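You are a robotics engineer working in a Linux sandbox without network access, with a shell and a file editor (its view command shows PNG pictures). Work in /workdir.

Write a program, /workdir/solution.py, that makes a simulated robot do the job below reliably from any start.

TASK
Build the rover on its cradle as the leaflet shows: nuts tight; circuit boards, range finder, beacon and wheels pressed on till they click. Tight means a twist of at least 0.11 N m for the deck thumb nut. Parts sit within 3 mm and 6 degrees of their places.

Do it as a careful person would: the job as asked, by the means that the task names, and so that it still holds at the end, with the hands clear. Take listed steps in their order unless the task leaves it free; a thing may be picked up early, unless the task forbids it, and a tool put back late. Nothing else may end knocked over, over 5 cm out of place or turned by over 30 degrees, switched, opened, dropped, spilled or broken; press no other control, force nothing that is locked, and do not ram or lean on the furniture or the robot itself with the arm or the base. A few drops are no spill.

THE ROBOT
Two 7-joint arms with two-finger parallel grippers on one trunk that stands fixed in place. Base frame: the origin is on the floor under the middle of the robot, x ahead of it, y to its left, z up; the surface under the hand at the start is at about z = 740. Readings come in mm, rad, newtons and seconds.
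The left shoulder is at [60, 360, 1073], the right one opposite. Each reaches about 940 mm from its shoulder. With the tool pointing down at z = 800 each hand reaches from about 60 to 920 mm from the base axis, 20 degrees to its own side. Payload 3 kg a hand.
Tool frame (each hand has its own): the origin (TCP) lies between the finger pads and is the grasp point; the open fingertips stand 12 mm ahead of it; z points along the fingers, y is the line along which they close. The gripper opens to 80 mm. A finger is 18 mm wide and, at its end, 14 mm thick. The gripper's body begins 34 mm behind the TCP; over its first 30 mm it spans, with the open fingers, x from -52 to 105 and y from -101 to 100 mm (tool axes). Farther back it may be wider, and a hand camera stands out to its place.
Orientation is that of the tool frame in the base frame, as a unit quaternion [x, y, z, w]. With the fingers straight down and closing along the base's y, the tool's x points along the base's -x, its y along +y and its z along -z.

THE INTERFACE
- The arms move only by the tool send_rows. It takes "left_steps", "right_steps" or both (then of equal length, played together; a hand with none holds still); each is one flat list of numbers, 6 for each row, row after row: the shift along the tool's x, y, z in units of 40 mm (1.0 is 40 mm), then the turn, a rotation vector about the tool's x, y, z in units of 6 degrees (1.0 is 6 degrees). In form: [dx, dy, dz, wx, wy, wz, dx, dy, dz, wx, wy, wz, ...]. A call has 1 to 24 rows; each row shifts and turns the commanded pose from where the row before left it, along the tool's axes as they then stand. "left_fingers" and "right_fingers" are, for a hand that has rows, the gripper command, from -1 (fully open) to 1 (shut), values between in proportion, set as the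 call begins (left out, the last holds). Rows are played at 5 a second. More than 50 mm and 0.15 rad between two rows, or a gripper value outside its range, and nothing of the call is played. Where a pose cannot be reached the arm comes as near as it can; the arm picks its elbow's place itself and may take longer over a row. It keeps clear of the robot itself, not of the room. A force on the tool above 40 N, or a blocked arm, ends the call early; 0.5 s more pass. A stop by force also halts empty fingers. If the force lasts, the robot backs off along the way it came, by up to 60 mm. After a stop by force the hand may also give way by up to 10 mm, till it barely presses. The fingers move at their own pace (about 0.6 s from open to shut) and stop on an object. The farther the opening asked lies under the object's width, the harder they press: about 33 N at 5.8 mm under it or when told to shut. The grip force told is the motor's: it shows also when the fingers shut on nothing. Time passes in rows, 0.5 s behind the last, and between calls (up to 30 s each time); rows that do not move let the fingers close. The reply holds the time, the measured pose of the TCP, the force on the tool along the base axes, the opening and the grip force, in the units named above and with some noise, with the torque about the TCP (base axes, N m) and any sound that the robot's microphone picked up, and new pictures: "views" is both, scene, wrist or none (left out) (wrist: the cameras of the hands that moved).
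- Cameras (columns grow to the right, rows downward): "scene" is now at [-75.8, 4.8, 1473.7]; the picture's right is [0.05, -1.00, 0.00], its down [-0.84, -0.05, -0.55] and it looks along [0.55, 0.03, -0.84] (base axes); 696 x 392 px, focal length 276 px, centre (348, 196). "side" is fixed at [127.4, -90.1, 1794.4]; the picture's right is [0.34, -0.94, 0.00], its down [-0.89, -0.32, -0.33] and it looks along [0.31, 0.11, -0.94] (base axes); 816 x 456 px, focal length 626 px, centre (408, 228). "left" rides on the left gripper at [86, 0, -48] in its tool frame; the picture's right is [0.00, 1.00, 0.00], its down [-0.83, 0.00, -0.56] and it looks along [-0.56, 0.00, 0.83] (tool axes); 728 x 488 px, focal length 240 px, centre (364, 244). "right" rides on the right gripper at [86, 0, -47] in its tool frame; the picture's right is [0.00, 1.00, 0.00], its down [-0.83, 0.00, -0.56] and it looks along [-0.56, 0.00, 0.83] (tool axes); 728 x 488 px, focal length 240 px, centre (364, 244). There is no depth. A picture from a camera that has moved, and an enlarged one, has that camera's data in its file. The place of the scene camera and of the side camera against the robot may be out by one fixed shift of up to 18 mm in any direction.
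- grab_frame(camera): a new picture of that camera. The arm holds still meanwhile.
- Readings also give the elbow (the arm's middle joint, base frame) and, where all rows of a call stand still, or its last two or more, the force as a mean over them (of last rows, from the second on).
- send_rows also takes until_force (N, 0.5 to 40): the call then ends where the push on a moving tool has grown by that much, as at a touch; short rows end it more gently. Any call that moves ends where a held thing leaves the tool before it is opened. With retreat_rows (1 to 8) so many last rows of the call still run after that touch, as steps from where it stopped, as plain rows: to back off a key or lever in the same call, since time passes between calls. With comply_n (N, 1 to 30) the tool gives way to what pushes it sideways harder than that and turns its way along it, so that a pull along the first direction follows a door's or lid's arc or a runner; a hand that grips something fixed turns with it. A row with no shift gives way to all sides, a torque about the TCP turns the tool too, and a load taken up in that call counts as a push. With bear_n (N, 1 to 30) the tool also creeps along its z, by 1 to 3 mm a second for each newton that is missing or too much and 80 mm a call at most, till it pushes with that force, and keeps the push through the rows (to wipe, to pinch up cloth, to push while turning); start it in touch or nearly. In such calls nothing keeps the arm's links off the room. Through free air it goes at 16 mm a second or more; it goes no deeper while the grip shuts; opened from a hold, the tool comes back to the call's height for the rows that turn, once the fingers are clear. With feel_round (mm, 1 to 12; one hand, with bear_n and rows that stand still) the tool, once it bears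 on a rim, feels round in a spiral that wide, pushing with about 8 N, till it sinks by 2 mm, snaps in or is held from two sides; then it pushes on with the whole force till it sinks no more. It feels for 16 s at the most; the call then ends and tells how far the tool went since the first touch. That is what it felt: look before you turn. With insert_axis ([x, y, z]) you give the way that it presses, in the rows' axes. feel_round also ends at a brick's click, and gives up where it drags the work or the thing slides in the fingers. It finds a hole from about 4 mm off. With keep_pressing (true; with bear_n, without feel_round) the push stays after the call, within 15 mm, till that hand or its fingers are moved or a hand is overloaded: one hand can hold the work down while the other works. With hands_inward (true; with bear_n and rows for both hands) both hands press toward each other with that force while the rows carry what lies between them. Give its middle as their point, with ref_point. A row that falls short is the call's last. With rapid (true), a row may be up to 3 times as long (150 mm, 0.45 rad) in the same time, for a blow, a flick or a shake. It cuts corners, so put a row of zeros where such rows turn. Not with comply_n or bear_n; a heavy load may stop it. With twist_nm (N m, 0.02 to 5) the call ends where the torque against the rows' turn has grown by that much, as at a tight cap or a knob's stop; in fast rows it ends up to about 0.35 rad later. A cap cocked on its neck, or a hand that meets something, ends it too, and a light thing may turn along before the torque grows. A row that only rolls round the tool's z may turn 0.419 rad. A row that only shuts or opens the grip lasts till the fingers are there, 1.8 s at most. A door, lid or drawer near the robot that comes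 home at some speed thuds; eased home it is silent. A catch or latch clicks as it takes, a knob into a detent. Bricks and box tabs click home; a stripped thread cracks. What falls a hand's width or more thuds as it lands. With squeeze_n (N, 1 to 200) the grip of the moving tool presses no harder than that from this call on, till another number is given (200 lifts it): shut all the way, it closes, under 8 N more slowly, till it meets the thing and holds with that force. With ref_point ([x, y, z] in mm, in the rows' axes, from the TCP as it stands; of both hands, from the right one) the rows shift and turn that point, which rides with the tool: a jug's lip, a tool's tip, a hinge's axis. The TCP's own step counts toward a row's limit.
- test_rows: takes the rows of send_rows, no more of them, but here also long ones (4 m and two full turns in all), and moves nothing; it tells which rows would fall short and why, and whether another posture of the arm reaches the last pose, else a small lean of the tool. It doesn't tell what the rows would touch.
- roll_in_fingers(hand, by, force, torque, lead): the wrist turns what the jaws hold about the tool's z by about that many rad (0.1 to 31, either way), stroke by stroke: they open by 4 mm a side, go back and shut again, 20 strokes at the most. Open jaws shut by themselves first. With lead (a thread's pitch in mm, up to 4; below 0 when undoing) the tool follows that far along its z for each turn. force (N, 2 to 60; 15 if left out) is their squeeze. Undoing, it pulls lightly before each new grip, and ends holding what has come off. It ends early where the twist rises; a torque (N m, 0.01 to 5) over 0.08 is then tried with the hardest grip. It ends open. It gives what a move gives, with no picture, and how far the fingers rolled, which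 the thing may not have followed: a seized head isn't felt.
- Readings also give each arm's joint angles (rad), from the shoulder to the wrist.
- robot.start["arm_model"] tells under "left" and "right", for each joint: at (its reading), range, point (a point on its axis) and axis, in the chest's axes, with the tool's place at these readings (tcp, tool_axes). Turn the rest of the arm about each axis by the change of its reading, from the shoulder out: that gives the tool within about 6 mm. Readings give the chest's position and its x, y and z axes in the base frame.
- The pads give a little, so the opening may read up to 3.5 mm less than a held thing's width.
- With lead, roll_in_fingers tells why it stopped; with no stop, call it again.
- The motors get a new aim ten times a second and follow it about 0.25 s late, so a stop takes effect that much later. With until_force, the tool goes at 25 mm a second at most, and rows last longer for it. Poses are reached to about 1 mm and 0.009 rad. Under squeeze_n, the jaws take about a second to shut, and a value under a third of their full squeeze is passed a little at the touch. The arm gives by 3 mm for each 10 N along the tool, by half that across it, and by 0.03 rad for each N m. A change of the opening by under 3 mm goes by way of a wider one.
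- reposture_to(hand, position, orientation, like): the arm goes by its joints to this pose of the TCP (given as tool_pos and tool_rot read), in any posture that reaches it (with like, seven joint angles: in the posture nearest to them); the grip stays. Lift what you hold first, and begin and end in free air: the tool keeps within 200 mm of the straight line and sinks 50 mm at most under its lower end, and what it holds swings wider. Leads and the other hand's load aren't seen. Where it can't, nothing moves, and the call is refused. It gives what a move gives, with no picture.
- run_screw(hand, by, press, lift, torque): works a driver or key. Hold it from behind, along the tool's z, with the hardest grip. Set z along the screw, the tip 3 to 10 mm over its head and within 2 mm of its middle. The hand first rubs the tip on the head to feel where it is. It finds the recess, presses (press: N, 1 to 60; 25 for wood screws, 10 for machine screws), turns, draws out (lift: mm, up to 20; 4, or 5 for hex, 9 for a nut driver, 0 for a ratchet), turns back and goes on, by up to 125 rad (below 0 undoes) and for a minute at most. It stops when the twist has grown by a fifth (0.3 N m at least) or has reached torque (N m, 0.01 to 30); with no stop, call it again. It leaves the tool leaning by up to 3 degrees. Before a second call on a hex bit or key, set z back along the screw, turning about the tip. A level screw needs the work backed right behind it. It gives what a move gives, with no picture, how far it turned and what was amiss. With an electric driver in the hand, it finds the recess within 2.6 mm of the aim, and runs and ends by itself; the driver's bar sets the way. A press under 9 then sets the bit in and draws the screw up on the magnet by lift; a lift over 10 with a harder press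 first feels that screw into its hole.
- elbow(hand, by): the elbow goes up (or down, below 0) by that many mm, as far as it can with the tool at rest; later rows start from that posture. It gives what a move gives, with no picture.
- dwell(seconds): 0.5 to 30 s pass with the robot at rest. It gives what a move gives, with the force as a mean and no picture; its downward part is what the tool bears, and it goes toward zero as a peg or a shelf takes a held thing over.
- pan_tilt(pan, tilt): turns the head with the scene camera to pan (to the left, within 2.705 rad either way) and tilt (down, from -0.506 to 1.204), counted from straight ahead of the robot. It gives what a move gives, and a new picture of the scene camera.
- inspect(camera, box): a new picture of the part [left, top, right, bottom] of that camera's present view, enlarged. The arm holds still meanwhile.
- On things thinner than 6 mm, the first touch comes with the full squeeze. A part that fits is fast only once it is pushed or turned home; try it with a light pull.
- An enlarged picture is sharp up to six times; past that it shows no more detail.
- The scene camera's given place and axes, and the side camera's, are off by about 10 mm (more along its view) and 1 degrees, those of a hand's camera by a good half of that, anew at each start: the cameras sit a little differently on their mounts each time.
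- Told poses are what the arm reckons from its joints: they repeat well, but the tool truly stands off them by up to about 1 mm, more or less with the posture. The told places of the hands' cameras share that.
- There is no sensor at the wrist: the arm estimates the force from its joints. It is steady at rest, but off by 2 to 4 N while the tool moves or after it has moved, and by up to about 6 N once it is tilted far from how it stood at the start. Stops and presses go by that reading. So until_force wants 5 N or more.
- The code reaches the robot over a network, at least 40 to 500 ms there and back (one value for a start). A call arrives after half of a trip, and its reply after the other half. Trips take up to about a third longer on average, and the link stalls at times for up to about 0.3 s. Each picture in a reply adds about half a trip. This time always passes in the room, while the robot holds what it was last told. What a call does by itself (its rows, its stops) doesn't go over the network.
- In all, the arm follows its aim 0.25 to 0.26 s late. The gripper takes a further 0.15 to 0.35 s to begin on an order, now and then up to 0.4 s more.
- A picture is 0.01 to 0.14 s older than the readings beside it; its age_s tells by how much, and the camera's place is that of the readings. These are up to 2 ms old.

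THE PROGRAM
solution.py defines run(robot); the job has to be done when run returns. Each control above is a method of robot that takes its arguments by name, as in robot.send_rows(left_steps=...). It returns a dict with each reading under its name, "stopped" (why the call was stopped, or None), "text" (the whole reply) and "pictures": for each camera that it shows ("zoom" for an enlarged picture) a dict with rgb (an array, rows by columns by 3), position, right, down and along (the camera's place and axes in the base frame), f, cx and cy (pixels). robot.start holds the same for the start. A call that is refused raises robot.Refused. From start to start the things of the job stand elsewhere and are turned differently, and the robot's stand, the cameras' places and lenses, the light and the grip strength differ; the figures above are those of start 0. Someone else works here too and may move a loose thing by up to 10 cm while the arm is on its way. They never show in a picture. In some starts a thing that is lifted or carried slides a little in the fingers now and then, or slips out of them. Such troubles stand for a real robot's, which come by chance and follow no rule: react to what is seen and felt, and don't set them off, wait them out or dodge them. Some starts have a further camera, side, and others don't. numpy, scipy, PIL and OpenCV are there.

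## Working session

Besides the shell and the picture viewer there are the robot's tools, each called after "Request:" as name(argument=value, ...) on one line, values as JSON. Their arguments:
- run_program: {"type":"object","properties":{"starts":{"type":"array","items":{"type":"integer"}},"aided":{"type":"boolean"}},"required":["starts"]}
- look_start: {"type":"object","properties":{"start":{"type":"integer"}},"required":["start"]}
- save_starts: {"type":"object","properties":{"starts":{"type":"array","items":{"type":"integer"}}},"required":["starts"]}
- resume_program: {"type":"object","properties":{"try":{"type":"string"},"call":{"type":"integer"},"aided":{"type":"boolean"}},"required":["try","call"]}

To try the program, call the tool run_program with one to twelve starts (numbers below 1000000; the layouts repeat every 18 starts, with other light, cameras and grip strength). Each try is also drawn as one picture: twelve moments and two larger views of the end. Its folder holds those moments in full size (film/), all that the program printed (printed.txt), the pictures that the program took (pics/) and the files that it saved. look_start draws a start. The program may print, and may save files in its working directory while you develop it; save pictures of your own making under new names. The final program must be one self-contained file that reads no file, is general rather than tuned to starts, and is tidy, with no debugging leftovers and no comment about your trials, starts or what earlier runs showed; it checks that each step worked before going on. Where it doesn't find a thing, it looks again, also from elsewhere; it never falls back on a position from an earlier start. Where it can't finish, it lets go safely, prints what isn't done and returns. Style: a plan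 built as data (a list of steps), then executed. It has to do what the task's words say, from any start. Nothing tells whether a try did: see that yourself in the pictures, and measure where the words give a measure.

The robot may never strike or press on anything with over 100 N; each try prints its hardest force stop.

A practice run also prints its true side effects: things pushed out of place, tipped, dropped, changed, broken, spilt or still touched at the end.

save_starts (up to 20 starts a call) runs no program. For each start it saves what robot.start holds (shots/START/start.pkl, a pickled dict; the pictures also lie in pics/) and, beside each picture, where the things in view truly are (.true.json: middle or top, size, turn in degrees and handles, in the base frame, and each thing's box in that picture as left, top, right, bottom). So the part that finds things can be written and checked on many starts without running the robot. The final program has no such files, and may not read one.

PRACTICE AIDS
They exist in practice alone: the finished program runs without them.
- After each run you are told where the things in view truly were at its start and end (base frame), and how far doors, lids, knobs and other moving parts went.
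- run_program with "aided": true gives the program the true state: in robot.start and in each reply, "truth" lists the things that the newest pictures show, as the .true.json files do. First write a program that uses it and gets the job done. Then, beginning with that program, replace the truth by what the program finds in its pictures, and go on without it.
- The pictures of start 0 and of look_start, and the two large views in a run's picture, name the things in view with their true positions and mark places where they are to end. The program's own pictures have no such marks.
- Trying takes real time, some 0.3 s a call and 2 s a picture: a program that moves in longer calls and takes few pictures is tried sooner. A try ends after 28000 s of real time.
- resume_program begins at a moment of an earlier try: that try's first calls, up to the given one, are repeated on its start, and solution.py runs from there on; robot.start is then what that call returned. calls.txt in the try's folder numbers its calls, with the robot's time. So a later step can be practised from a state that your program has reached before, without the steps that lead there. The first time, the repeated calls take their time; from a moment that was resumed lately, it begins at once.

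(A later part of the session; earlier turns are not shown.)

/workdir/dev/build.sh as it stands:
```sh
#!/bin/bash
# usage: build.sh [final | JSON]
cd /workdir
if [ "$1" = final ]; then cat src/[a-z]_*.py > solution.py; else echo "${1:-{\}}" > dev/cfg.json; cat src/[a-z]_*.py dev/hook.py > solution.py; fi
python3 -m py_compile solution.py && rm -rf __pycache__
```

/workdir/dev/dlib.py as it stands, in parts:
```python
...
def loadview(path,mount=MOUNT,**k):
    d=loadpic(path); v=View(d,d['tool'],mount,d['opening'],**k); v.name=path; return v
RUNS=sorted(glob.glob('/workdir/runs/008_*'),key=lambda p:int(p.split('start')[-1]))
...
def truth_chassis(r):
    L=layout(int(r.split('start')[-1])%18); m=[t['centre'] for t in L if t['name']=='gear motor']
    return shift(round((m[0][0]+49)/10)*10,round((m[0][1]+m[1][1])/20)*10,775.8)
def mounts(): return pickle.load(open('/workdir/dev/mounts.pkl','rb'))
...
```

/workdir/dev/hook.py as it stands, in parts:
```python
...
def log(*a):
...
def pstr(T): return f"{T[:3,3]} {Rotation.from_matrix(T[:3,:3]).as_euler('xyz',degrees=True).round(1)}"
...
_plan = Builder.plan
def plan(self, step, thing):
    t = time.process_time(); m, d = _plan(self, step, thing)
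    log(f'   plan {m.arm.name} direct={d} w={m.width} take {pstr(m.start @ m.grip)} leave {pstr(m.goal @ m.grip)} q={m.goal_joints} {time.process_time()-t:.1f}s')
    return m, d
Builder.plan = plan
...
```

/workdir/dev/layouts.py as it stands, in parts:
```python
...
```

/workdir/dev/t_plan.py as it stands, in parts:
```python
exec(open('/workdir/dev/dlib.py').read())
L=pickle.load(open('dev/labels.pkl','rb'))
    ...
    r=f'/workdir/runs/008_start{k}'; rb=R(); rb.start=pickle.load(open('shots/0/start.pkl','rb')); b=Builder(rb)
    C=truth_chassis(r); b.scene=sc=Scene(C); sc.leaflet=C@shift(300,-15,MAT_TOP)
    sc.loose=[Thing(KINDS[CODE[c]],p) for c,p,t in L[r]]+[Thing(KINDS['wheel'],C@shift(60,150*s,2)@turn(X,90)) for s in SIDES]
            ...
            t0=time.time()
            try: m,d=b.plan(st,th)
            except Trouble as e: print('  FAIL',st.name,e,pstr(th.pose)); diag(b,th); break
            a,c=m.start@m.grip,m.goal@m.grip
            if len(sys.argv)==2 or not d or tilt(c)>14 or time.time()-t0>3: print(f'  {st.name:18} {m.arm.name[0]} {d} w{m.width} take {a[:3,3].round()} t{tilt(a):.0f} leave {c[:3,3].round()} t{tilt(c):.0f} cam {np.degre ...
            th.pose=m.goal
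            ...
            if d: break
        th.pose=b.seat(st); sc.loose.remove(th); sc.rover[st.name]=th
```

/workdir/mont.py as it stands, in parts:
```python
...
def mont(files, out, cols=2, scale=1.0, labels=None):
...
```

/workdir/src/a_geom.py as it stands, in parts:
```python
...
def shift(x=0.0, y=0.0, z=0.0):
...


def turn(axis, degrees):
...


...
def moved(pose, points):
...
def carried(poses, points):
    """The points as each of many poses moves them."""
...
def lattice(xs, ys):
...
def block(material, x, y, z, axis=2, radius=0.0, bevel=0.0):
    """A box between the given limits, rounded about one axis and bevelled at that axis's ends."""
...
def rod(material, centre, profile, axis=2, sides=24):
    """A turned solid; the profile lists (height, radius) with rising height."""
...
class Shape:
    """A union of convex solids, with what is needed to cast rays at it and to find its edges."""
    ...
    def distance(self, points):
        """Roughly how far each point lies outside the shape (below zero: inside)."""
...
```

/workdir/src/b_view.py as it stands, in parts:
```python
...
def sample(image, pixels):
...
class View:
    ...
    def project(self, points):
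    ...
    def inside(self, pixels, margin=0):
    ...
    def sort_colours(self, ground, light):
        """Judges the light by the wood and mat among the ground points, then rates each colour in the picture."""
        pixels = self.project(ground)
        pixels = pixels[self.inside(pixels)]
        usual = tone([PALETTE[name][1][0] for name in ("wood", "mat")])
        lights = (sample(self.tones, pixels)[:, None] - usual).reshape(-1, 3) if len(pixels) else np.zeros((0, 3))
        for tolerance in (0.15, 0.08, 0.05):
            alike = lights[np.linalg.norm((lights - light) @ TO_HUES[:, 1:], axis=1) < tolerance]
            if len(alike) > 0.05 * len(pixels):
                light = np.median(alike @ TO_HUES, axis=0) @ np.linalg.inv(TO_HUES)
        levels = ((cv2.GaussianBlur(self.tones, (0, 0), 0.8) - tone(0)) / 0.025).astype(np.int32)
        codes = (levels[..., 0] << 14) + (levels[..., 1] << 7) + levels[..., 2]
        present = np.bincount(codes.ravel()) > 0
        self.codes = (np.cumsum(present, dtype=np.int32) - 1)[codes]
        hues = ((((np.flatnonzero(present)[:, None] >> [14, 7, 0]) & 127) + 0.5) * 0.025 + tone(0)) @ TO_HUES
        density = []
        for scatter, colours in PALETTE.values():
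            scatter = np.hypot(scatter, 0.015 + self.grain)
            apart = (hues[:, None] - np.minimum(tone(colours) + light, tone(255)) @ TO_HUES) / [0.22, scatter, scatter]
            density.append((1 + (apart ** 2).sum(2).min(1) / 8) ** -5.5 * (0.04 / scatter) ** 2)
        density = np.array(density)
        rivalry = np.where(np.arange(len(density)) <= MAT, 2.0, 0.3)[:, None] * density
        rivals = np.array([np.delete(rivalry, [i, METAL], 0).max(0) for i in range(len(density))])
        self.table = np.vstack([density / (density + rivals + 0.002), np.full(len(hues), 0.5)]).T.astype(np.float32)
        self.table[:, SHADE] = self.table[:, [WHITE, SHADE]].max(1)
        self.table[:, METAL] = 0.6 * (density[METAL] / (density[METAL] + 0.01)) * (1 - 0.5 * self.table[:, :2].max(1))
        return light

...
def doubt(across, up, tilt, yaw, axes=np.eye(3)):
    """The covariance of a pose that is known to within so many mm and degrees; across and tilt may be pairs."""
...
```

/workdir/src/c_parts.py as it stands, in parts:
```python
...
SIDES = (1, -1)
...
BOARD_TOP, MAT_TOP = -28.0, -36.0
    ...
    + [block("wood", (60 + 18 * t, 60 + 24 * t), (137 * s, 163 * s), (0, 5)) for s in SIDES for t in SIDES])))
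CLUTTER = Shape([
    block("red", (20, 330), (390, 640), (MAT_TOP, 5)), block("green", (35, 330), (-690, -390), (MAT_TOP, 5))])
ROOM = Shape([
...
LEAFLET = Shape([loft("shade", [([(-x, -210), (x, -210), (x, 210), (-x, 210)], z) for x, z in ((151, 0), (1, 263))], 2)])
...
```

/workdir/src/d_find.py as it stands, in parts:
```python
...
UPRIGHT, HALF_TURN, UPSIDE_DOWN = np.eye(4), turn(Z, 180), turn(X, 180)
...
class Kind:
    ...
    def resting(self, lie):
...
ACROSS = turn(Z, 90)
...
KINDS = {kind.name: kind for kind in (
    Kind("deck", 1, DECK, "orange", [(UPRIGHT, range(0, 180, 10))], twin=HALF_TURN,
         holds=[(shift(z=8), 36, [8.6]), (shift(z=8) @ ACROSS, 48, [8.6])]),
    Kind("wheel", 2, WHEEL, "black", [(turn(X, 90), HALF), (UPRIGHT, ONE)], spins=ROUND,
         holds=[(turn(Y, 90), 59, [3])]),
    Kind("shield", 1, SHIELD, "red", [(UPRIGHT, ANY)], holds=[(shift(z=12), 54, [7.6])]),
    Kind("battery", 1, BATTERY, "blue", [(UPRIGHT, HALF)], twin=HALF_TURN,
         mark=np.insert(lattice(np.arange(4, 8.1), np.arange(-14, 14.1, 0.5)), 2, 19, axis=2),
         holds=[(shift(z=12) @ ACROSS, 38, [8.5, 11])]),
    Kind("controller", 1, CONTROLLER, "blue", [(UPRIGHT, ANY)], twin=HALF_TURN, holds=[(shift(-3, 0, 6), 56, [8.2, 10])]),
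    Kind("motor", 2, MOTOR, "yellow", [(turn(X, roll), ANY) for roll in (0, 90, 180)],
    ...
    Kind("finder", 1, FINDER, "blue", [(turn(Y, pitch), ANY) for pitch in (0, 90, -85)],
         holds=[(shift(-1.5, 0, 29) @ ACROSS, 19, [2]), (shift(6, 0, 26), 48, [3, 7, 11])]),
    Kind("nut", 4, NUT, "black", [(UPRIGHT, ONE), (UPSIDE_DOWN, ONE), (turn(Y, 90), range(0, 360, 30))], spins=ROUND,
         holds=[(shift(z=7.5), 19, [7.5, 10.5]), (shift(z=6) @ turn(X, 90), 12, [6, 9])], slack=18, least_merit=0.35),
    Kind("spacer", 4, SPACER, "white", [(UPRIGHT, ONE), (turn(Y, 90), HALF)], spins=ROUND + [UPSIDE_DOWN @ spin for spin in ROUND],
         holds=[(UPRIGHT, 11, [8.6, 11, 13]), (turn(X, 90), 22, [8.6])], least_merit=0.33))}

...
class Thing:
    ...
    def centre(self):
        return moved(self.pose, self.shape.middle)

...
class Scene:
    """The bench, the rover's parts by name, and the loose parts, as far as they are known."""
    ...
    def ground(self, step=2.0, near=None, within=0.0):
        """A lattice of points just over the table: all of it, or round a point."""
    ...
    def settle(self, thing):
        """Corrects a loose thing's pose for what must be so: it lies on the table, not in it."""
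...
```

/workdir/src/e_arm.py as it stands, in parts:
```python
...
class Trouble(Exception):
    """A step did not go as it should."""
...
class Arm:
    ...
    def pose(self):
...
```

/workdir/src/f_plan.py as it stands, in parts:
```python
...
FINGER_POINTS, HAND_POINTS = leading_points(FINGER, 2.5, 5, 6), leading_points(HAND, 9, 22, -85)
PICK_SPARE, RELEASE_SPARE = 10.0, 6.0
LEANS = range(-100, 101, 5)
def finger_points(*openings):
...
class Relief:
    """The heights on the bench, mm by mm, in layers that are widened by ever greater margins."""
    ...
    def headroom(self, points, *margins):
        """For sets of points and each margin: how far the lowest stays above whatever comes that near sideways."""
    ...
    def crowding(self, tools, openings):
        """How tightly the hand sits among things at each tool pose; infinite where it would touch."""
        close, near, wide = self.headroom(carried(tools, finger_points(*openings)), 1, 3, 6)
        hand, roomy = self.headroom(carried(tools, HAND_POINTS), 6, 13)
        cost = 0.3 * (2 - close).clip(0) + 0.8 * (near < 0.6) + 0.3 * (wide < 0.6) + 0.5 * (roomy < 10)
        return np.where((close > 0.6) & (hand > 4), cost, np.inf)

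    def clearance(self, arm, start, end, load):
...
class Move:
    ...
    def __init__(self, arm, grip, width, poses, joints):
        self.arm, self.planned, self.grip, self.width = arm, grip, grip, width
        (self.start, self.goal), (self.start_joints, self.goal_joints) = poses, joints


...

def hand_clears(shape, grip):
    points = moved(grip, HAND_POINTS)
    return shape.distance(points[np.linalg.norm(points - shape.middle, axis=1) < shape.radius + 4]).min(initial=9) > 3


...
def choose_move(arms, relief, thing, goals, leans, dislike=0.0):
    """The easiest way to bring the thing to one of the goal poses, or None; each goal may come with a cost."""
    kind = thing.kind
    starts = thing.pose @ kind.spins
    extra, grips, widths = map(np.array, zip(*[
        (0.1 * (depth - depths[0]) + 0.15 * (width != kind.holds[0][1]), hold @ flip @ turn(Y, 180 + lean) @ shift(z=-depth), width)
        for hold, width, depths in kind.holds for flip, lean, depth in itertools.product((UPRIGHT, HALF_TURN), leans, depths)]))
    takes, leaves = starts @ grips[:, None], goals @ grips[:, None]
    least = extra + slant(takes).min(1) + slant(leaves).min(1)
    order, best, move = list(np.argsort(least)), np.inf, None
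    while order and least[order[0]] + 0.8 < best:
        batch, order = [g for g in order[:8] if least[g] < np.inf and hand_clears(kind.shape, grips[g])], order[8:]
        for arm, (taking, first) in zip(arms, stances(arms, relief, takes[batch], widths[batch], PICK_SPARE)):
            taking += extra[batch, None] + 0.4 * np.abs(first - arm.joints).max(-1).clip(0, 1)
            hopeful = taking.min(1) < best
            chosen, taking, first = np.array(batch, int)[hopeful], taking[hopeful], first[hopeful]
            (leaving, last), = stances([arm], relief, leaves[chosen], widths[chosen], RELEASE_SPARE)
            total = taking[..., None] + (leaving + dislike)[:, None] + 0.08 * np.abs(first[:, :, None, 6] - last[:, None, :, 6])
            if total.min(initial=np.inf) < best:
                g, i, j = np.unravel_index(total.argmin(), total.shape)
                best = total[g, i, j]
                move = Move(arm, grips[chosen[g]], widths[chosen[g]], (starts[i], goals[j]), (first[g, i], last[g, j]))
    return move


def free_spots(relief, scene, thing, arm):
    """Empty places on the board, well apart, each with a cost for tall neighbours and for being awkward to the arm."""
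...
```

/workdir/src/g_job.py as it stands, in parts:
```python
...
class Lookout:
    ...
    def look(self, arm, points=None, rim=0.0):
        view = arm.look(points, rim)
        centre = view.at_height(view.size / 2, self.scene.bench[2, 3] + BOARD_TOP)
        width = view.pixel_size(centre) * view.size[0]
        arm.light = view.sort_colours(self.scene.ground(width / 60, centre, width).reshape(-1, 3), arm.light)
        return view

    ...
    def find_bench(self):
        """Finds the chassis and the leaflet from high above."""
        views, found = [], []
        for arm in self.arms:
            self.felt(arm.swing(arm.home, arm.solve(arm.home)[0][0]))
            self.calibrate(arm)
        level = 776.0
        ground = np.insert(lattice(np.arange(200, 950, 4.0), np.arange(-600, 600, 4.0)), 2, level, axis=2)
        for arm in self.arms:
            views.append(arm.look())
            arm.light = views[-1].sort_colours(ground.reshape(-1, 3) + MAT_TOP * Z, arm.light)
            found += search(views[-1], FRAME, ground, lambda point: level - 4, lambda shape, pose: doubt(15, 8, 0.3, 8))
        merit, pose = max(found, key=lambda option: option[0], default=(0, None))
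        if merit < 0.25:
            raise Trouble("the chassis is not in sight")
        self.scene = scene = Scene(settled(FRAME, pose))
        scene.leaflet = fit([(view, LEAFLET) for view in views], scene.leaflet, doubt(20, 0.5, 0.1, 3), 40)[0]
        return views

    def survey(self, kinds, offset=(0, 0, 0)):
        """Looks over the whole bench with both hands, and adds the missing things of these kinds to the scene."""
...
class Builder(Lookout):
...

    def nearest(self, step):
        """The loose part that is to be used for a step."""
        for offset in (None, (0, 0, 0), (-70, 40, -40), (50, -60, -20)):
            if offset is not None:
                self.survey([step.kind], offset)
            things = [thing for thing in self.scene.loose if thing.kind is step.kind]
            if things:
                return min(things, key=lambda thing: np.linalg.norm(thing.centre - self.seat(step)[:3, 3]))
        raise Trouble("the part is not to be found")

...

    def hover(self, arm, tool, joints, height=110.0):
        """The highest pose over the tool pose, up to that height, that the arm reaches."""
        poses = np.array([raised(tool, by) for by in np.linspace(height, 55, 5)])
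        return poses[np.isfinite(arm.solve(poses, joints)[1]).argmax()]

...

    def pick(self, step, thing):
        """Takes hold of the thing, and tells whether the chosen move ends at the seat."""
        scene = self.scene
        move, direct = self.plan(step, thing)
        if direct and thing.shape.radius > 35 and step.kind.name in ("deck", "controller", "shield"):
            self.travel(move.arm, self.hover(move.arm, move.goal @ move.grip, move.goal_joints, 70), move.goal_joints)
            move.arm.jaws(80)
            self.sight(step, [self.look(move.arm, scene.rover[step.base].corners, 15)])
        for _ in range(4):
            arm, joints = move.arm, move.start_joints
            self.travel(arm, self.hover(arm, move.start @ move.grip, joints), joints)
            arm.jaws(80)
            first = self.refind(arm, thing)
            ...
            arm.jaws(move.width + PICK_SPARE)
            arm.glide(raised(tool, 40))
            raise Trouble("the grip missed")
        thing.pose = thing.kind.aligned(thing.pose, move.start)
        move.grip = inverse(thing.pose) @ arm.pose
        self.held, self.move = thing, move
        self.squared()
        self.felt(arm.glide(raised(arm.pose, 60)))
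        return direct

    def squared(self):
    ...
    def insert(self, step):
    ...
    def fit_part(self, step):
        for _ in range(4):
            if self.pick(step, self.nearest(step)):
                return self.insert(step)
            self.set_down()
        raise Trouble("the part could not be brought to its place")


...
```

View /workdir/v/a.png

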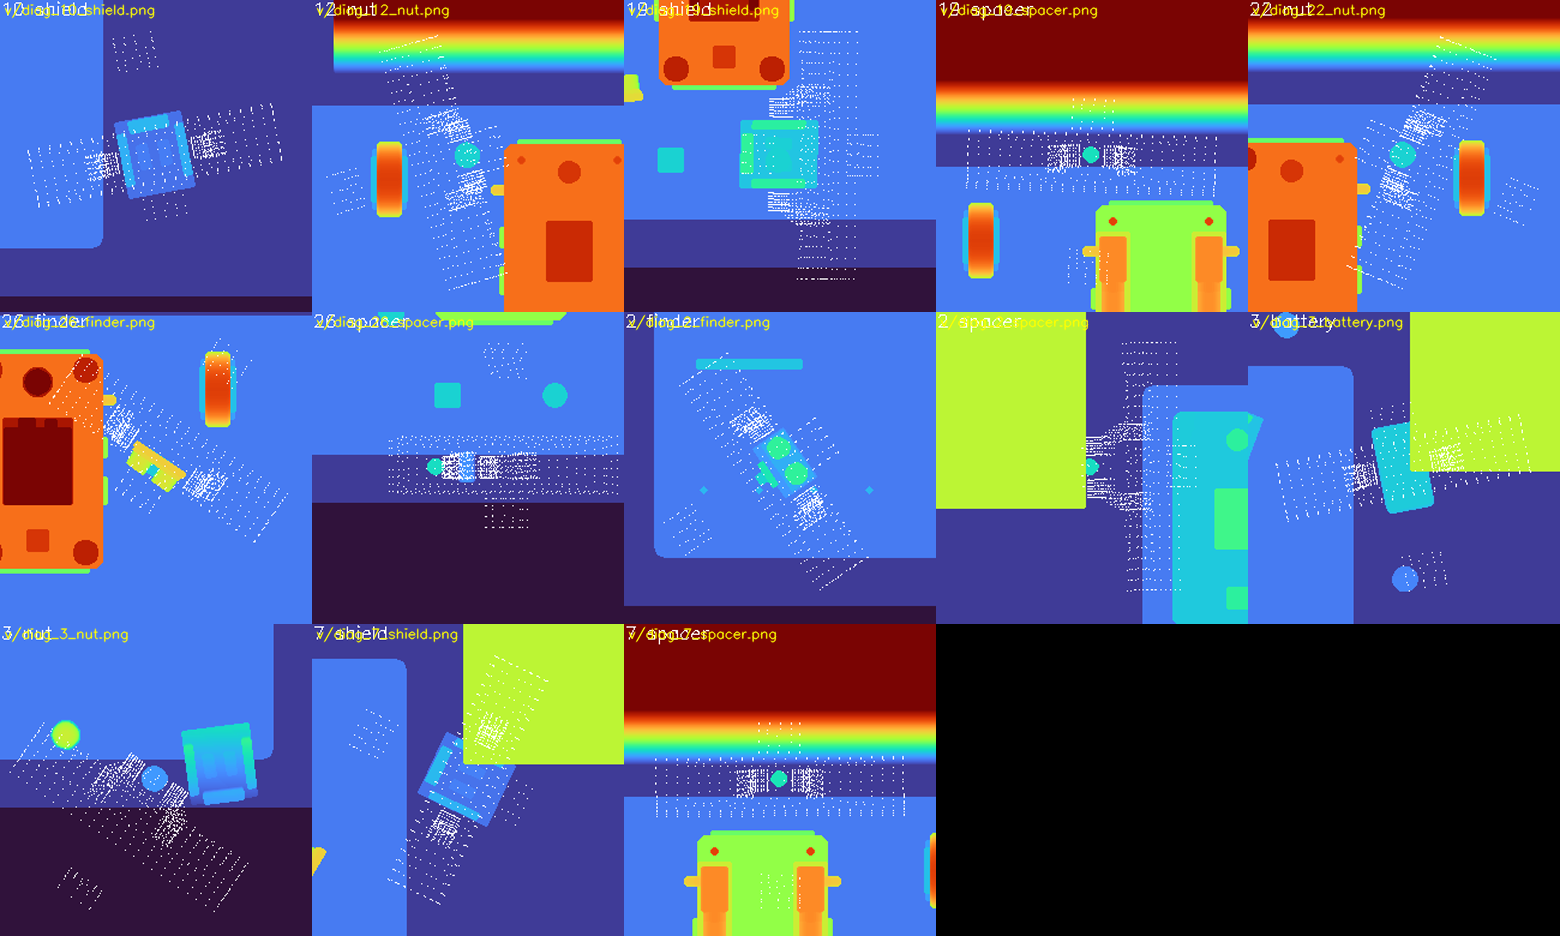

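```bash
cd /workdir; cat > dev/t.py <<'E'
exec(open('/workdir/dev/dlib.py').read())
M=mounts(); ims=[]
for r in RUNS[:12]:
    C=truth_chassis(r); 
    g=moved(C,np.insert(lattice(np.arange(-100,400,2.),np.arange(-750,760,2.)),2,-34,axis=2)); im=np.zeros(g.shape,np.uint8)
    for a,sl in(('left',slice(375,None)),('right',slice(0,375))):
        v=loadview(f'{r}/my/home_{a}',M[r,a]); im[sl]=sample(v.rgb,v.project(g))[sl]
    im=np.ascontiguousarray(im.transpose(1,0,2)[::-1,::-1,::-1])
    for y in range(-700,701,100): cv2.putText(im,str(y),(int((758-y)/2)-10,245),0,.35,(0,255,255))
    for x in range(0,400,100): cv2.putText(im,str(x),(370,int((398-x)/2)+3),0,.35,(0,255,255))
    ims.append(im)
mont(ims[:8],'v/a.png',2)
E
python3 dev/t.py
```

```text
(no output)
```

View /workdir/v/a.png

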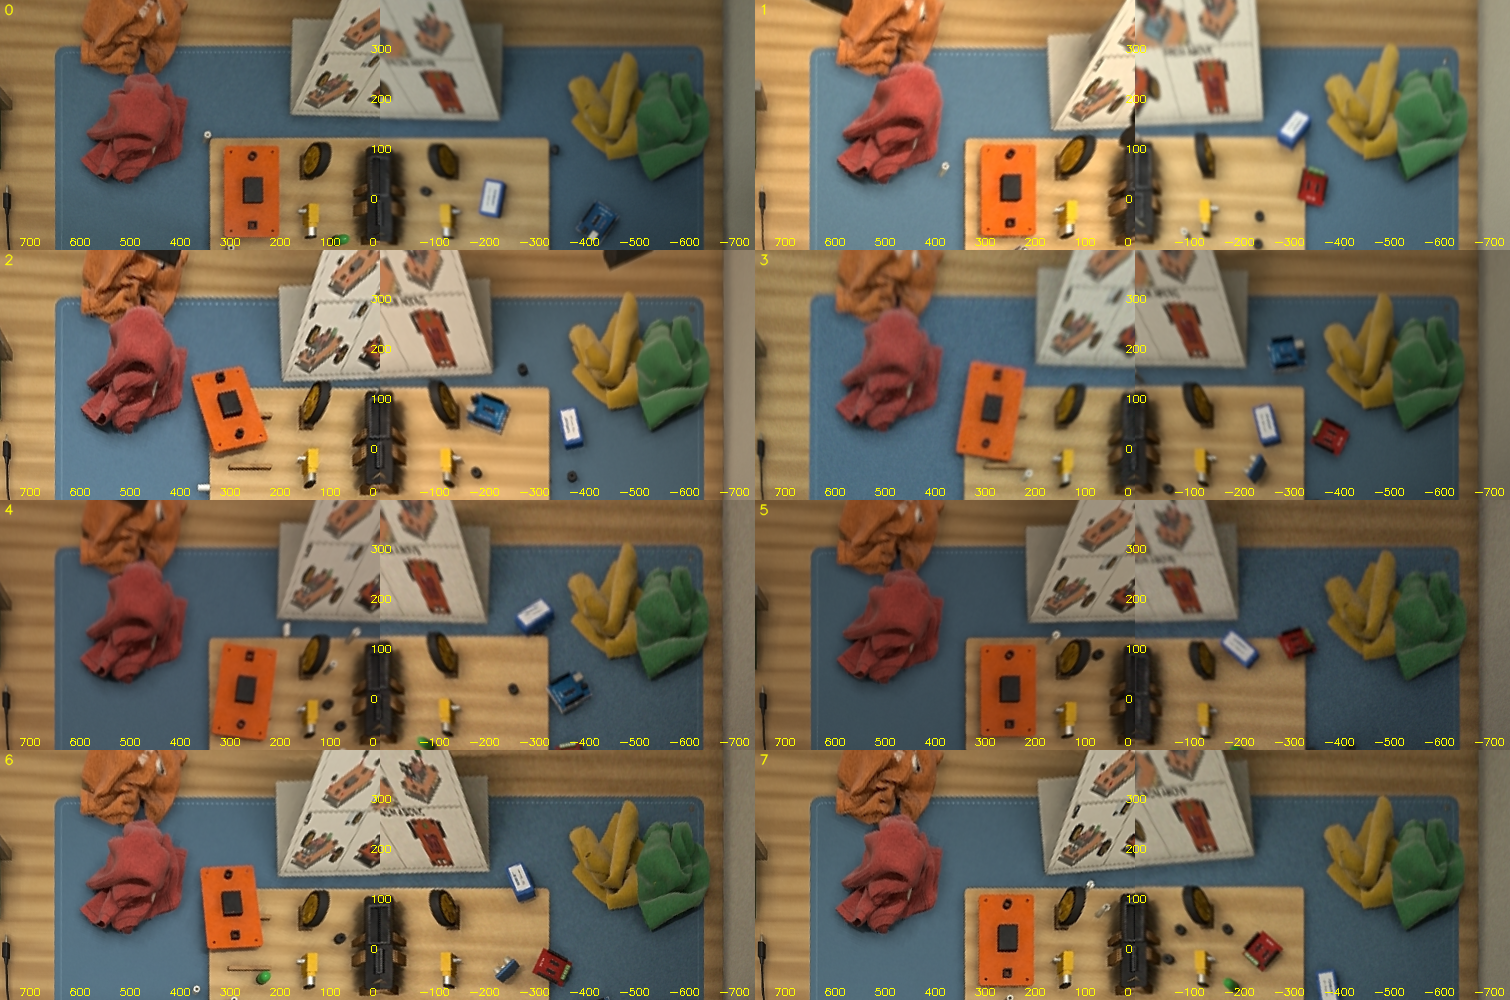

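```bash
cd /workdir; python3 - <<'E'
def sub(f,a,b):
    s=open(f).read(); assert a in s,(f,a); open(f,'w').write(s.replace(a,b,1))
sub('src/c_parts.py','''CLUTTER = Shape([
    block("red", (20, 330), (390, 640), (MAT_TOP, 5)), block("green", (35, 330), (-690, -390), (MAT_TOP, 5))])''','''CLOTHS = Shape([
    rod("shade", centre, [(MAT_TOP, radius), (MAT_TOP + 25, radius - 10), (MAT_TOP + 50, radius - 45)], sides=12)
    for centre, radius in (((140, 500), 108), ((340, 490), 115), ((180, -465), 88), ((155, -590), 100))])''')
sub('src/d_find.py','CLUTTER','CLOTHS')
sub('src/d_find.py','holds=[(shift(z=12), 54, [7.6])]),','holds=[(shift(z=12), 54, [7.6, 10.5, 12.5]), (shift(z=7) @ ACROSS, 62, [7.5, 10])]),')
sub('src/d_find.py','holds=[(shift(z=12) @ ACROSS, 38, [8.5, 11])]),','holds=[(shift(z=12) @ ACROSS, 38, [8.5, 11]), (shift(z=12), 70, [8.5, 11])]),')
sub('src/d_find.py','twin=HALF_TURN, holds=[(shift(-3, 0, 6), 56, [8.2, 10])]),','twin=HALF_TURN,\n         holds=[(shift(-3, 0, 6), 56, [8.2, 10.5]), (shift(z=6) @ ACROSS, 70, [8.2, 10.5])]),')
sub('src/d_find.py','holds=[(shift(-1.5, 0, 29) @ ACROSS, 19, [2]), (shift(6, 0, 26), 48, [3, 7, 11])]),','holds=[(shift(-1.5, 0, 29) @ ACROSS, 19, [2, 8]), (shift(6, 0, 26), 48, [3, 9, 16]), (shift(-5, 0, 29), 42, [8, 12, 14])]),')
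sub('src/d_find.py','19, [7.5, 10.5]), (shift(z=6)','19, [7.5, 10.5, 12.5]), (shift(z=6)')
sub('src/d_find.py','11, [8.6, 11, 13]), (turn','11, [11, 8.6, 13, 17]), (turn')
sub('src/f_plan.py','PICK_SPARE, RELEASE_SPARE = 10.0, 6.0','PICK_SPARE, RELEASE_SPARE = 7.0, 5.0')
sub('src/f_plan.py','''        hand, roomy = self.headroom(carried(tools, HAND_POINTS), 6, 13)
        cost = 0.3 * (2 - close).clip(0) + 0.8 * (near < 0.6) + 0.3 * (wide < 0.6) + 0.5 * (roomy < 10)
        return np.where((close > 0.6) & (hand > 4), cost, np.inf)
''','''        hand, easy, roomy = self.headroom(carried(tools, HAND_POINTS), 3, 6, 13)
        cost = 0.3 * (2 - close).clip(0) + 0.8 * (near < 0.6) + 0.3 * (wide < 0.6) + 0.2 * (6 - easy).clip(0, 10) + 0.4 * (roomy < 10)
        return np.where((close > 0.6) & (hand > 2), cost, np.inf)
''')
sub('src/f_plan.py','''def hand_clears(shape, grip):
    points = moved(grip, HAND_POINTS)
    return shape.distance(points[np.linalg.norm(points - shape.middle, axis=1) < shape.radius + 4]).min(initial=9) > 3
''','''def grip_holds(shape, grip, width):
    """Whether both pads bear on a stretch of the part while the rest of the hand stays off it."""
    hand = moved(grip, HAND_POINTS)
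    hand = hand[np.linalg.norm(hand - shape.middle, axis=1) < shape.radius + 4]
    pads = [moved(grip, np.insert(PAD, 1, side * (width / 2 - 1.5), axis=1)) for side in SIDES]
    return (shape.distance(hand).min(initial=9) > 3 and shape.distance(moved(grip, finger_points(width + 1.6))).min() > 0
            and all((shape.distance(pad) < 0).sum() >= 12 for pad in pads))
''')
sub('src/f_plan.py','hand_clears(kind.shape, grips[g])','grip_holds(kind.shape, grips[g], widths[g])')
sub('src/f_plan.py','PICK_SPARE, RELEASE','PAD = np.array([(x, z) for x in range(-8, 9) for z in np.arange(-4.5, 12) if abs(x) + z < 18.5])\nPICK_SPARE, RELEASE')
sub('src/f_plan.py','0.1 * (depth - depths[0])','0.08 * abs(depth - depths[0])')
s=open('src/g_job.py').read()
a,b=s.index('    def nearest('),s.index('    def hover(')
s=s[:a]+'''    def choose(self, step):
        """The loose part to move next, and its move: one for this step if any can be gripped, else one in its way."""
        scene = self.scene
        for offset in ((0, 0, 0), (-70, 40, -40), (50, -60, -20)):
            if not any(thing.kind is step.kind for thing in scene.loose):
                self.survey([step.kind], offset)
        wanted = sorted((thing for thing in scene.loose if thing.kind is step.kind),
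                        key=lambda thing: np.linalg.norm(thing.centre - self.seat(step)[:3, 3]))
        if not wanted:
            raise Trouble("the part is not to be found")
        others = sorted((np.linalg.norm(thing.centre - wanted[0].centre) - thing.shape.radius, i)
                        for i, thing in enumerate(scene.loose) if thing not in wanted and thing.kind.name != "wheel")
        for thing in wanted + [scene.loose[i] for distance, i in others if distance < 70]:
            move = self.plan(step, thing)
            if move:
                return thing, move
        raise Trouble("no grip is within reach")

    def plan(self, step, thing):
        """A move of the thing to the step's seat or, failing that, to a better place on the board."""
        self.scene.settle(thing)
        kind, relief, seat = thing.kind, Relief(self.scene, [thing]), self.seat(step)
        if kind.name == "wheel":
            thing.pose = max(thing.pose, thing.pose @ UPSIDE_DOWN, key=lambda pose: pose[:3, 2] @ seat[:3, 2])
        screwed = step.finish == "screw"
        if kind is step.kind and (not screwed or thing.pose[2, 2] > 0.985):
            move = choose_move(self.arms, relief, thing, seat @ kind.spins, [0] if screwed else LEANS)
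            if move:
                move.direct = True
                return move
        spots, costs = free_spots(relief, self.scene, thing, self.arms[int(seat[1, 3] < 0)])
        up = seat[2, :3] if kind is step.kind else thing.pose[2, :3]
        for lie, slack in itertools.product(sorted((lies[0] for lies in kind.lies), key=lambda lie: -lie[2, :3] @ up), sorted({0, kind.slack})):
            ways = [kind.resting(turn(Z, yaw) @ turn(Y, slack) @ lie) for yaw in range(0, 360, 45)]
            goals = np.array([shift(*spot) @ way for spot in spots for way in ways])
            move = choose_move(self.arms, relief, thing, goals, LEANS, np.repeat(costs, len(ways)))
            if move:
                return move
        return None

'''+s[b:]
s=s.replace('''    def pick(self, step, thing):
        """Takes hold of the thing, and tells whether the chosen move ends at the seat."""
        scene = self.scene
        move, direct = self.plan(step, thing)
        if direct and''','''    def pick(self, step, thing, move):
        """Takes hold of the thing; the move is chosen anew once the thing is seen from near."""
        scene = self.scene
        if move.direct and''')
s=s.replace('''            move, direct = self.plan(step, thing)
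''','''            move = self.plan(step, thing)
            if not move:
                raise Trouble("no grip is within reach")
''')
s=s.replace("        return direct\n","")
s=s.replace('''            if self.pick(step, self.nearest(step)):
''','''            self.pick(step, *self.choose(step))
            if self.move.direct:
''')
open('src/g_job.py','w').write(s)
sub('src/f_plan.py',"self.arm, self.planned, self.grip, self.width = arm, grip, grip, width","self.arm, self.planned, self.grip, self.width, self.direct = arm, grip, grip, width, False")
s=open('dev/hook.py').read()
s=s.replace("m, d = _plan(self, step, thing)\n","m = _plan(self, step, thing)\n    if not m: log('   plan NONE', thing.kind.name, pstr(thing.pose)); return m\n").replace("direct={d}","{thing.kind.name} direct={m.direct}").replace("return m, d","return m")
open('dev/hook.py','w').write(s)
s=open('dev/t_plan.py').read()
s=s.replace("try: m,d=b.plan(st,th)","try: th,m=b.choose(st); d=m.direct").replace("{st.name:18}","{st.name:18} {th.kind.name}")
s=s.replace("        th.pose=b.seat(st)","        th=th if th.kind is st.kind else [t for t in sc.loose if t.kind is st.kind][0]; th.pose=b.seat(st)")
s=s.replace("Scene(C); sc.leaflet=C@shift(300,-15,MAT_TOP)","Scene(C); sc.leaflet=fit([(loadview(f'{r}/my/home_{a}',mounts()[r,a]),LEAFLET) for a in('left','right')],sc.leaflet,doubt(20,.5,.1,3),40)[0]")
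open('dev/t_plan.py','w').write(s)
E
rm -f v/diag*; (python3 dev/t_plan.py 0 2 3 7 10 12 > v/p1.txt 2>&1 &  python3 dev/t_plan.py 13 15 16 19 22 26 > v/p2.txt 2>&1; wait); cat v/p1.txt v/p2.txt | sed 's/np.float64//g'
```

```text
start 0 [480.    0.  775.8]
  rear right spacer  spacer l True w11 take [383. 304. 769.] t15 leave [559. -41. 797.] t15 cam 165 1.4s
  front right spacer spacer r False w11 take [318. 351. 758.] t0 leave [ 540. -300.  766.] t0 cam -135 0.5s
  front right spacer spacer r True w11 take [ 548. -292.  766.] t40 leave [404. -53. 798.] t50 cam -90 0.5s
  front right nut    nut r False w19 take [ 575. -358.  761.] t21 leave [ 545. -315.  764.] t52 cam 135 0.3s
start 2 [ 630.  -150.   775.8]
  range finder       finder l True w42 take [516.  71. 770.] t50 leave [ 550. -150.  842.] t40 cam 180 0.3s
start 3 [680.    0.  775.8]
  front right spacer spacer l True w11 take [604. 361. 763.] t35 leave [600. -53. 797.] t55 cam 75 0.5s
  front left nut     nut l False w19 take [ 458. -241.  759.] t20 leave [593. 187. 767.] t20 cam 135 1.1s
  shield             shield r True w54 take [ 473. -297.  767.] t3 leave [679.   0. 840.] t15 cam 180 0.2s
start 7 [630.    0.  775.8]
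  rear right spacer  spacer r False w11 take [403.   4. 756.] t54 leave [ 710. -320.  773.] t35 cam -90 1.3s
start 10 [630.    0.  775.8]
  front right spacer spacer l False w11 take [764. 188. 757.] t1 leave [540. 180. 764.] t0 cam 180 0.9s
  front right spacer spacer r True w11 take [528. 180. 765.] t45 leave [554. -52. 799.] t45 cam -90 0.5s
start 12 [530.  -50.  775.8]
  rear right nut     nut r False w19 take [ 425. -413.  759.] t35 leave [ 457. -367.  762.] t55 cam 135 0.3s
  front left nut     nut r False w19 take [ 332. -458.  757.] t20 leave [ 544. -340.  765.] t20 cam 180 1.0s
start 13 [530.    0.  775.8]
  front left nut     nut r False w19 take [320. 103. 762.] t2 leave [ 364. -156.  767.] t25 cam -135 1.4s
start 15 [580.    0.  775.8]
  range finder       finder r False w48 take [347.  -5. 762.] t55 leave [ 441. -170.  781.] t35 cam -0 0.5s
start 16 [580.  -50.  775.8]
  rear left spacer   spacer r False w11 take [712.  32. 758.] t6 leave [ 579. -349.  764.] t5 cam 135 0.9s
  front right spacer spacer r True w11 take [ 585. -355.  764.] t35 leave [ 504. -101.  794.] t55 cam 90 0.5s
  front left nut     nut r False w19 take [371.   2. 762.] t0 leave [ 584. -350.  767.] t20 cam 180 1.1s
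  front right nut    nut r False w19 take [ 640. -408.  761.] t20 leave [ 580. -358.  764.] t52 cam 90 0.3s
  range finder       finder r True w19 take [ 635. -144.  785.] t15 leave [512. -48. 839.] t15 cam -90 0.6s
start 19 [680.  -50.  775.8]
  shield             shield r True w54 take [ 533. -101.  773.] t30 leave [682. -50. 840.] t30 cam -0 1.0s
  range finder       finder r True w19 take [586.  44. 779.] t15 leave [612. -51. 833.] t15 cam 90 0.6s
start 22 [ 530.  -150.   775.8]
  rear right nut     nut r False w19 take [ 609. -241.  768.] t5 leave [ 570. -459.  768.] t5 cam -90 0.7s
  controller         controller r True w70 take [ 343. -396.  764.] t20 leave [ 530. -154.  822.] t20 cam 90 0.7s
start 26 [580.  -50.  775.8]
  front left spacer  spacer l True w11 take [355. -22. 756.] t54 leave [504.  -0. 801.] t35 cam 90 0.6s
```

```bash
cd /workdir; dev/build.sh '{}'
```

```text
(no output)
```

Request:
run_program(starts=[9])

```text
start 9: the program ran to its end; ended at 12 s after 11 calls; force stops 0; side effects: none; picture: runs/009_start9/film.png
truly, at the start (base frame, mm): gear motor middle [531.0, 106.0, 759.0], turned 86.0 degrees; gear motor middle [532.0, -205.0, 759.0], turned 94.0 degrees; battery pack middle [619.0, -285.0, 757.0], turned 127.0 degrees; deck spacer middle [692.0, 87.0, 759.0], turned -97.0 degrees; deck spacer middle [621.0, 65.0, 759.0], turned -162.0 degrees; deck spacer middle [578.0, 323.0, 751.0], turned -10.0 degrees; deck spacer middle [421.0, 74.0, 759.0], turned -105.0 degrees; rover deck middle [590.0, 212.0, 764.0], turned -90.0 degrees; deck thumb nut middle [447.0, -87.0, 754.0], turned -49.0 degrees; deck thumb nut middle [495.0, -360.0, 754.0], turned -158.0 degrees; deck thumb nut middle [750.0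, -297.0, 746.0], turned -116.0 degrees; deck thumb nut middle [428.0, -164.0, 754.0], turned 91.0 degrees; rover controller middle [425.0, -421.0, 754.0], turned 28.0 degrees; motor shield middle [387.0, -280.0, 757.0], turned -59.0 degrees; range finder middle [572.0, 46.0, 769.0], turned -95.0 degrees; rover beacon middle [471.0, 92.0, 765.0], turned 96.0 degrees
truly, at the end (base frame, mm): gear motor middle [531.0, 106.0, 759.0], turned 86.0 degrees; gear motor middle [532.0, -205.0, 759.0], turned 94.0 degrees; battery pack middle [619.0, -285.0, 757.0], turned 127.0 degrees; deck spacer middle [692.0, 87.0, 759.0], turned -97.0 degrees; deck spacer middle [621.0, 65.0, 759.0], turned -162.0 degrees; deck spacer middle [578.0, 323.0, 751.0], turned -10.0 degrees; deck spacer middle [421.0, 74.0, 759.0], turned -105.0 degrees; rover deck middle [590.0, 212.0, 764.0], turned -90.0 degrees; deck thumb nut middle [447.0, -87.0, 754.0], turned -49.0 degrees; deck thumb nut middle [495.0, -360.0, 754.0], turned -158.0 degrees; deck thumb nut middle [750.0, -297.0, 746.0], turned -116.0 degrees; deck thumb nut middle [428.0, -164.0, 754.0], turned 91.0 degrees; rover controller middle [425.0, -421.0, 754.0], turned 28.0 degrees; motor shield middle [387.0, -280.0, 757.0], turned -59.0 degrees; range finder middle [572.0, 46.0, 769.0], turned -95.0 degrees; rover beacon middle [471.0, 92.0, 765.0], turned 96.0 degrees
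EXC error("OpenCV(4.12.0) /io/opencv/modules/imgproc/src/imgwarp.cpp:1713: error: (-215:Assertion failed) dst.cols < SHRT_MAX && dst.rows < SHRT_MAX && src.cols < SHRT_MAX && src.rows < SHRT_MAX in function 'remap'\n") call 11
```

```bash
cd /workdir; python3 - <<'E'
def sub(f,a,b):
    s=open(f).read(); assert a in s,(f,a); open(f,'w').write(s.replace(a,b,1))
sub('src/g_job.py','sort_colours(ground.reshape(-1, 3) + MAT_TOP * Z','sort_colours(ground[::3, ::3] + MAT_TOP * Z')
sub('src/g_job.py','centre, width).reshape(-1, 3), arm.light','centre, width), arm.light')
sub('src/b_view.py','pixels = pixels[self.inside(pixels)]\n        usual','pixels = pixels[self.inside(pixels)][:30000]\n        usual')
E
dev/build.sh '{}'; cat runs/009_start9/log.txt | head -20
```

```text
#1 2s repost l   -> [399.8, 400.5, 1179.9] F[-0.7, -0.5, 0.7] w80.0 g0.0
#2 4s send_r l 1 {'left_fingers': 0.7} -> [400.0, 400.5, 1179.8] F[-0.9, -0.4, 0.5] w12.0 g0.0
#4 6s send_r l 1 {'left_fingers': -1.0} -> [400.0, 400.5, 1179.8] F[-0.8, -0.5, 0.3] w80.0 g0.0
#6 8s repost r   -> [399.7, -400.3, 1180.0] F[-3.0, 0.6, -0.1] w80.0 g0.0
#7 10s send_r r 1 {'right_fingers': 0.7} -> [400.0, -400.2, 1180.1] F[-3.2, 0.3, -0.8] w12.0 g0.0
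#9 11s send_r r 1 {'right_fingers': -1.0} -> [400.0, -400.2, 1180.1] F[-3.6, -0.1, -0.7] w80.0 g0.1
Traceback (most recent call last):
  File "solution.py", line 1568, in run
    try: _run(robot)
         ~~~~^^^^^^^
  File "solution.py", line 1442, in run
    builder.find_bench()
    ~~~~~~~~~~~~~~~~~~^^
  File "solution.py", line 1210, in find_bench
    arm.light = views[-1].sort_colours(ground.reshape(-1, 3) + MAT_TOP * Z, arm.light)
                ~~~~~~~~~~~~~~~~~~~~~~^^^^^^^^^^^^^^^^^^^^^^^^^^^^^^^^^^^^^^^^^^^^^^^^
  File "solution.py", line 281, in sort_colours
    lights = (sample(self.tones, pixels)[:, None] - usual).reshape(-1, 3) if len(pixels) else np.zeros((0, 3))
              ~~~~~~^^^^^^^^^^^^^^^^^^^^
  File "solution.py", line 220, in sample
```

Request:
run_program(starts=[9])

```text
start 9: the program ran to its end; ended at 153 s after 113 calls; force stops 0; side effects: none; picture: runs/010_start9/film.png
truly, at the start (base frame, mm): gear motor middle [531.0, 106.0, 759.0], turned 86.0 degrees; gear motor middle [532.0, -205.0, 759.0], turned 94.0 degrees; battery pack middle [619.0, -285.0, 757.0], turned 127.0 degrees; deck spacer middle [692.0, 87.0, 759.0], turned -97.0 degrees; deck spacer middle [621.0, 65.0, 759.0], turned -162.0 degrees; deck spacer middle [578.0, 323.0, 751.0], turned -10.0 degrees; deck spacer middle [421.0, 74.0, 759.0], turned -105.0 degrees; rover deck middle [590.0, 212.0, 764.0], turned -90.0 degrees; deck thumb nut middle [447.0, -87.0, 754.0], turned -49.0 degrees; deck thumb nut middle [495.0, -360.0, 754.0], turned -158.0 degrees; deck thumb nut middle [750.0, -297.0, 746.0], turned -116.0 degrees; deck thumb nut middle [428.0, -164.0, 754.0], turned 91.0 degrees; rover controller middle [425.0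, -421.0, 754.0], turned 28.0 degrees; motor shield middle [387.0, -280.0, 757.0], turned -59.0 degrees; range finder middle [572.0, 46.0, 769.0], turned -95.0 degrees; rover beacon middle [471.0, 92.0, 765.0], turned 96.0 degrees
truly, at the end (base frame, mm): gear motor middle [610.0, -2.0, 787.0], turned 71.0 degrees; gear motor middle [611.0, -96.0, 787.0], turned 112.0 degrees; battery pack middle [543.0, -50.0, 785.0], turned -89.0 degrees; deck spacer middle [692.0, 87.0, 759.0], turned -97.0 degrees; deck spacer middle [656.0, -9.0, 787.0], turned 150.0 degrees; deck spacer middle [578.0, 323.0, 751.0], turned -10.0 degrees; deck spacer middle [421.0, 74.0, 759.0], turned -105.0 degrees; rover deck middle [590.0, 212.0, 764.0], turned -90.0 degrees; deck thumb nut middle [447.0, -87.0, 754.0], turned -49.0 degrees; deck thumb nut middle [495.0, -360.0, 754.0], turned -158.0 degrees; deck thumb nut middle [750.0, -297.0, 746.0], turned -116.0 degrees; deck thumb nut middle [428.0, -164.0, 754.0], turned 91.0 degrees; rover controller middle [425.0, -421.0, 754.0], turned 28.0 degrees; motor shield middle [387.0, -280.0, 757.0], turned -59.0 degrees; range finder middle [572.0, 46.0, 769.0], turned -95.0 degrees; rover beacon middle [471.0, 92.0, 765.0], turned 96.0 degrees
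EXC Trouble('the part is not home') call 113
```

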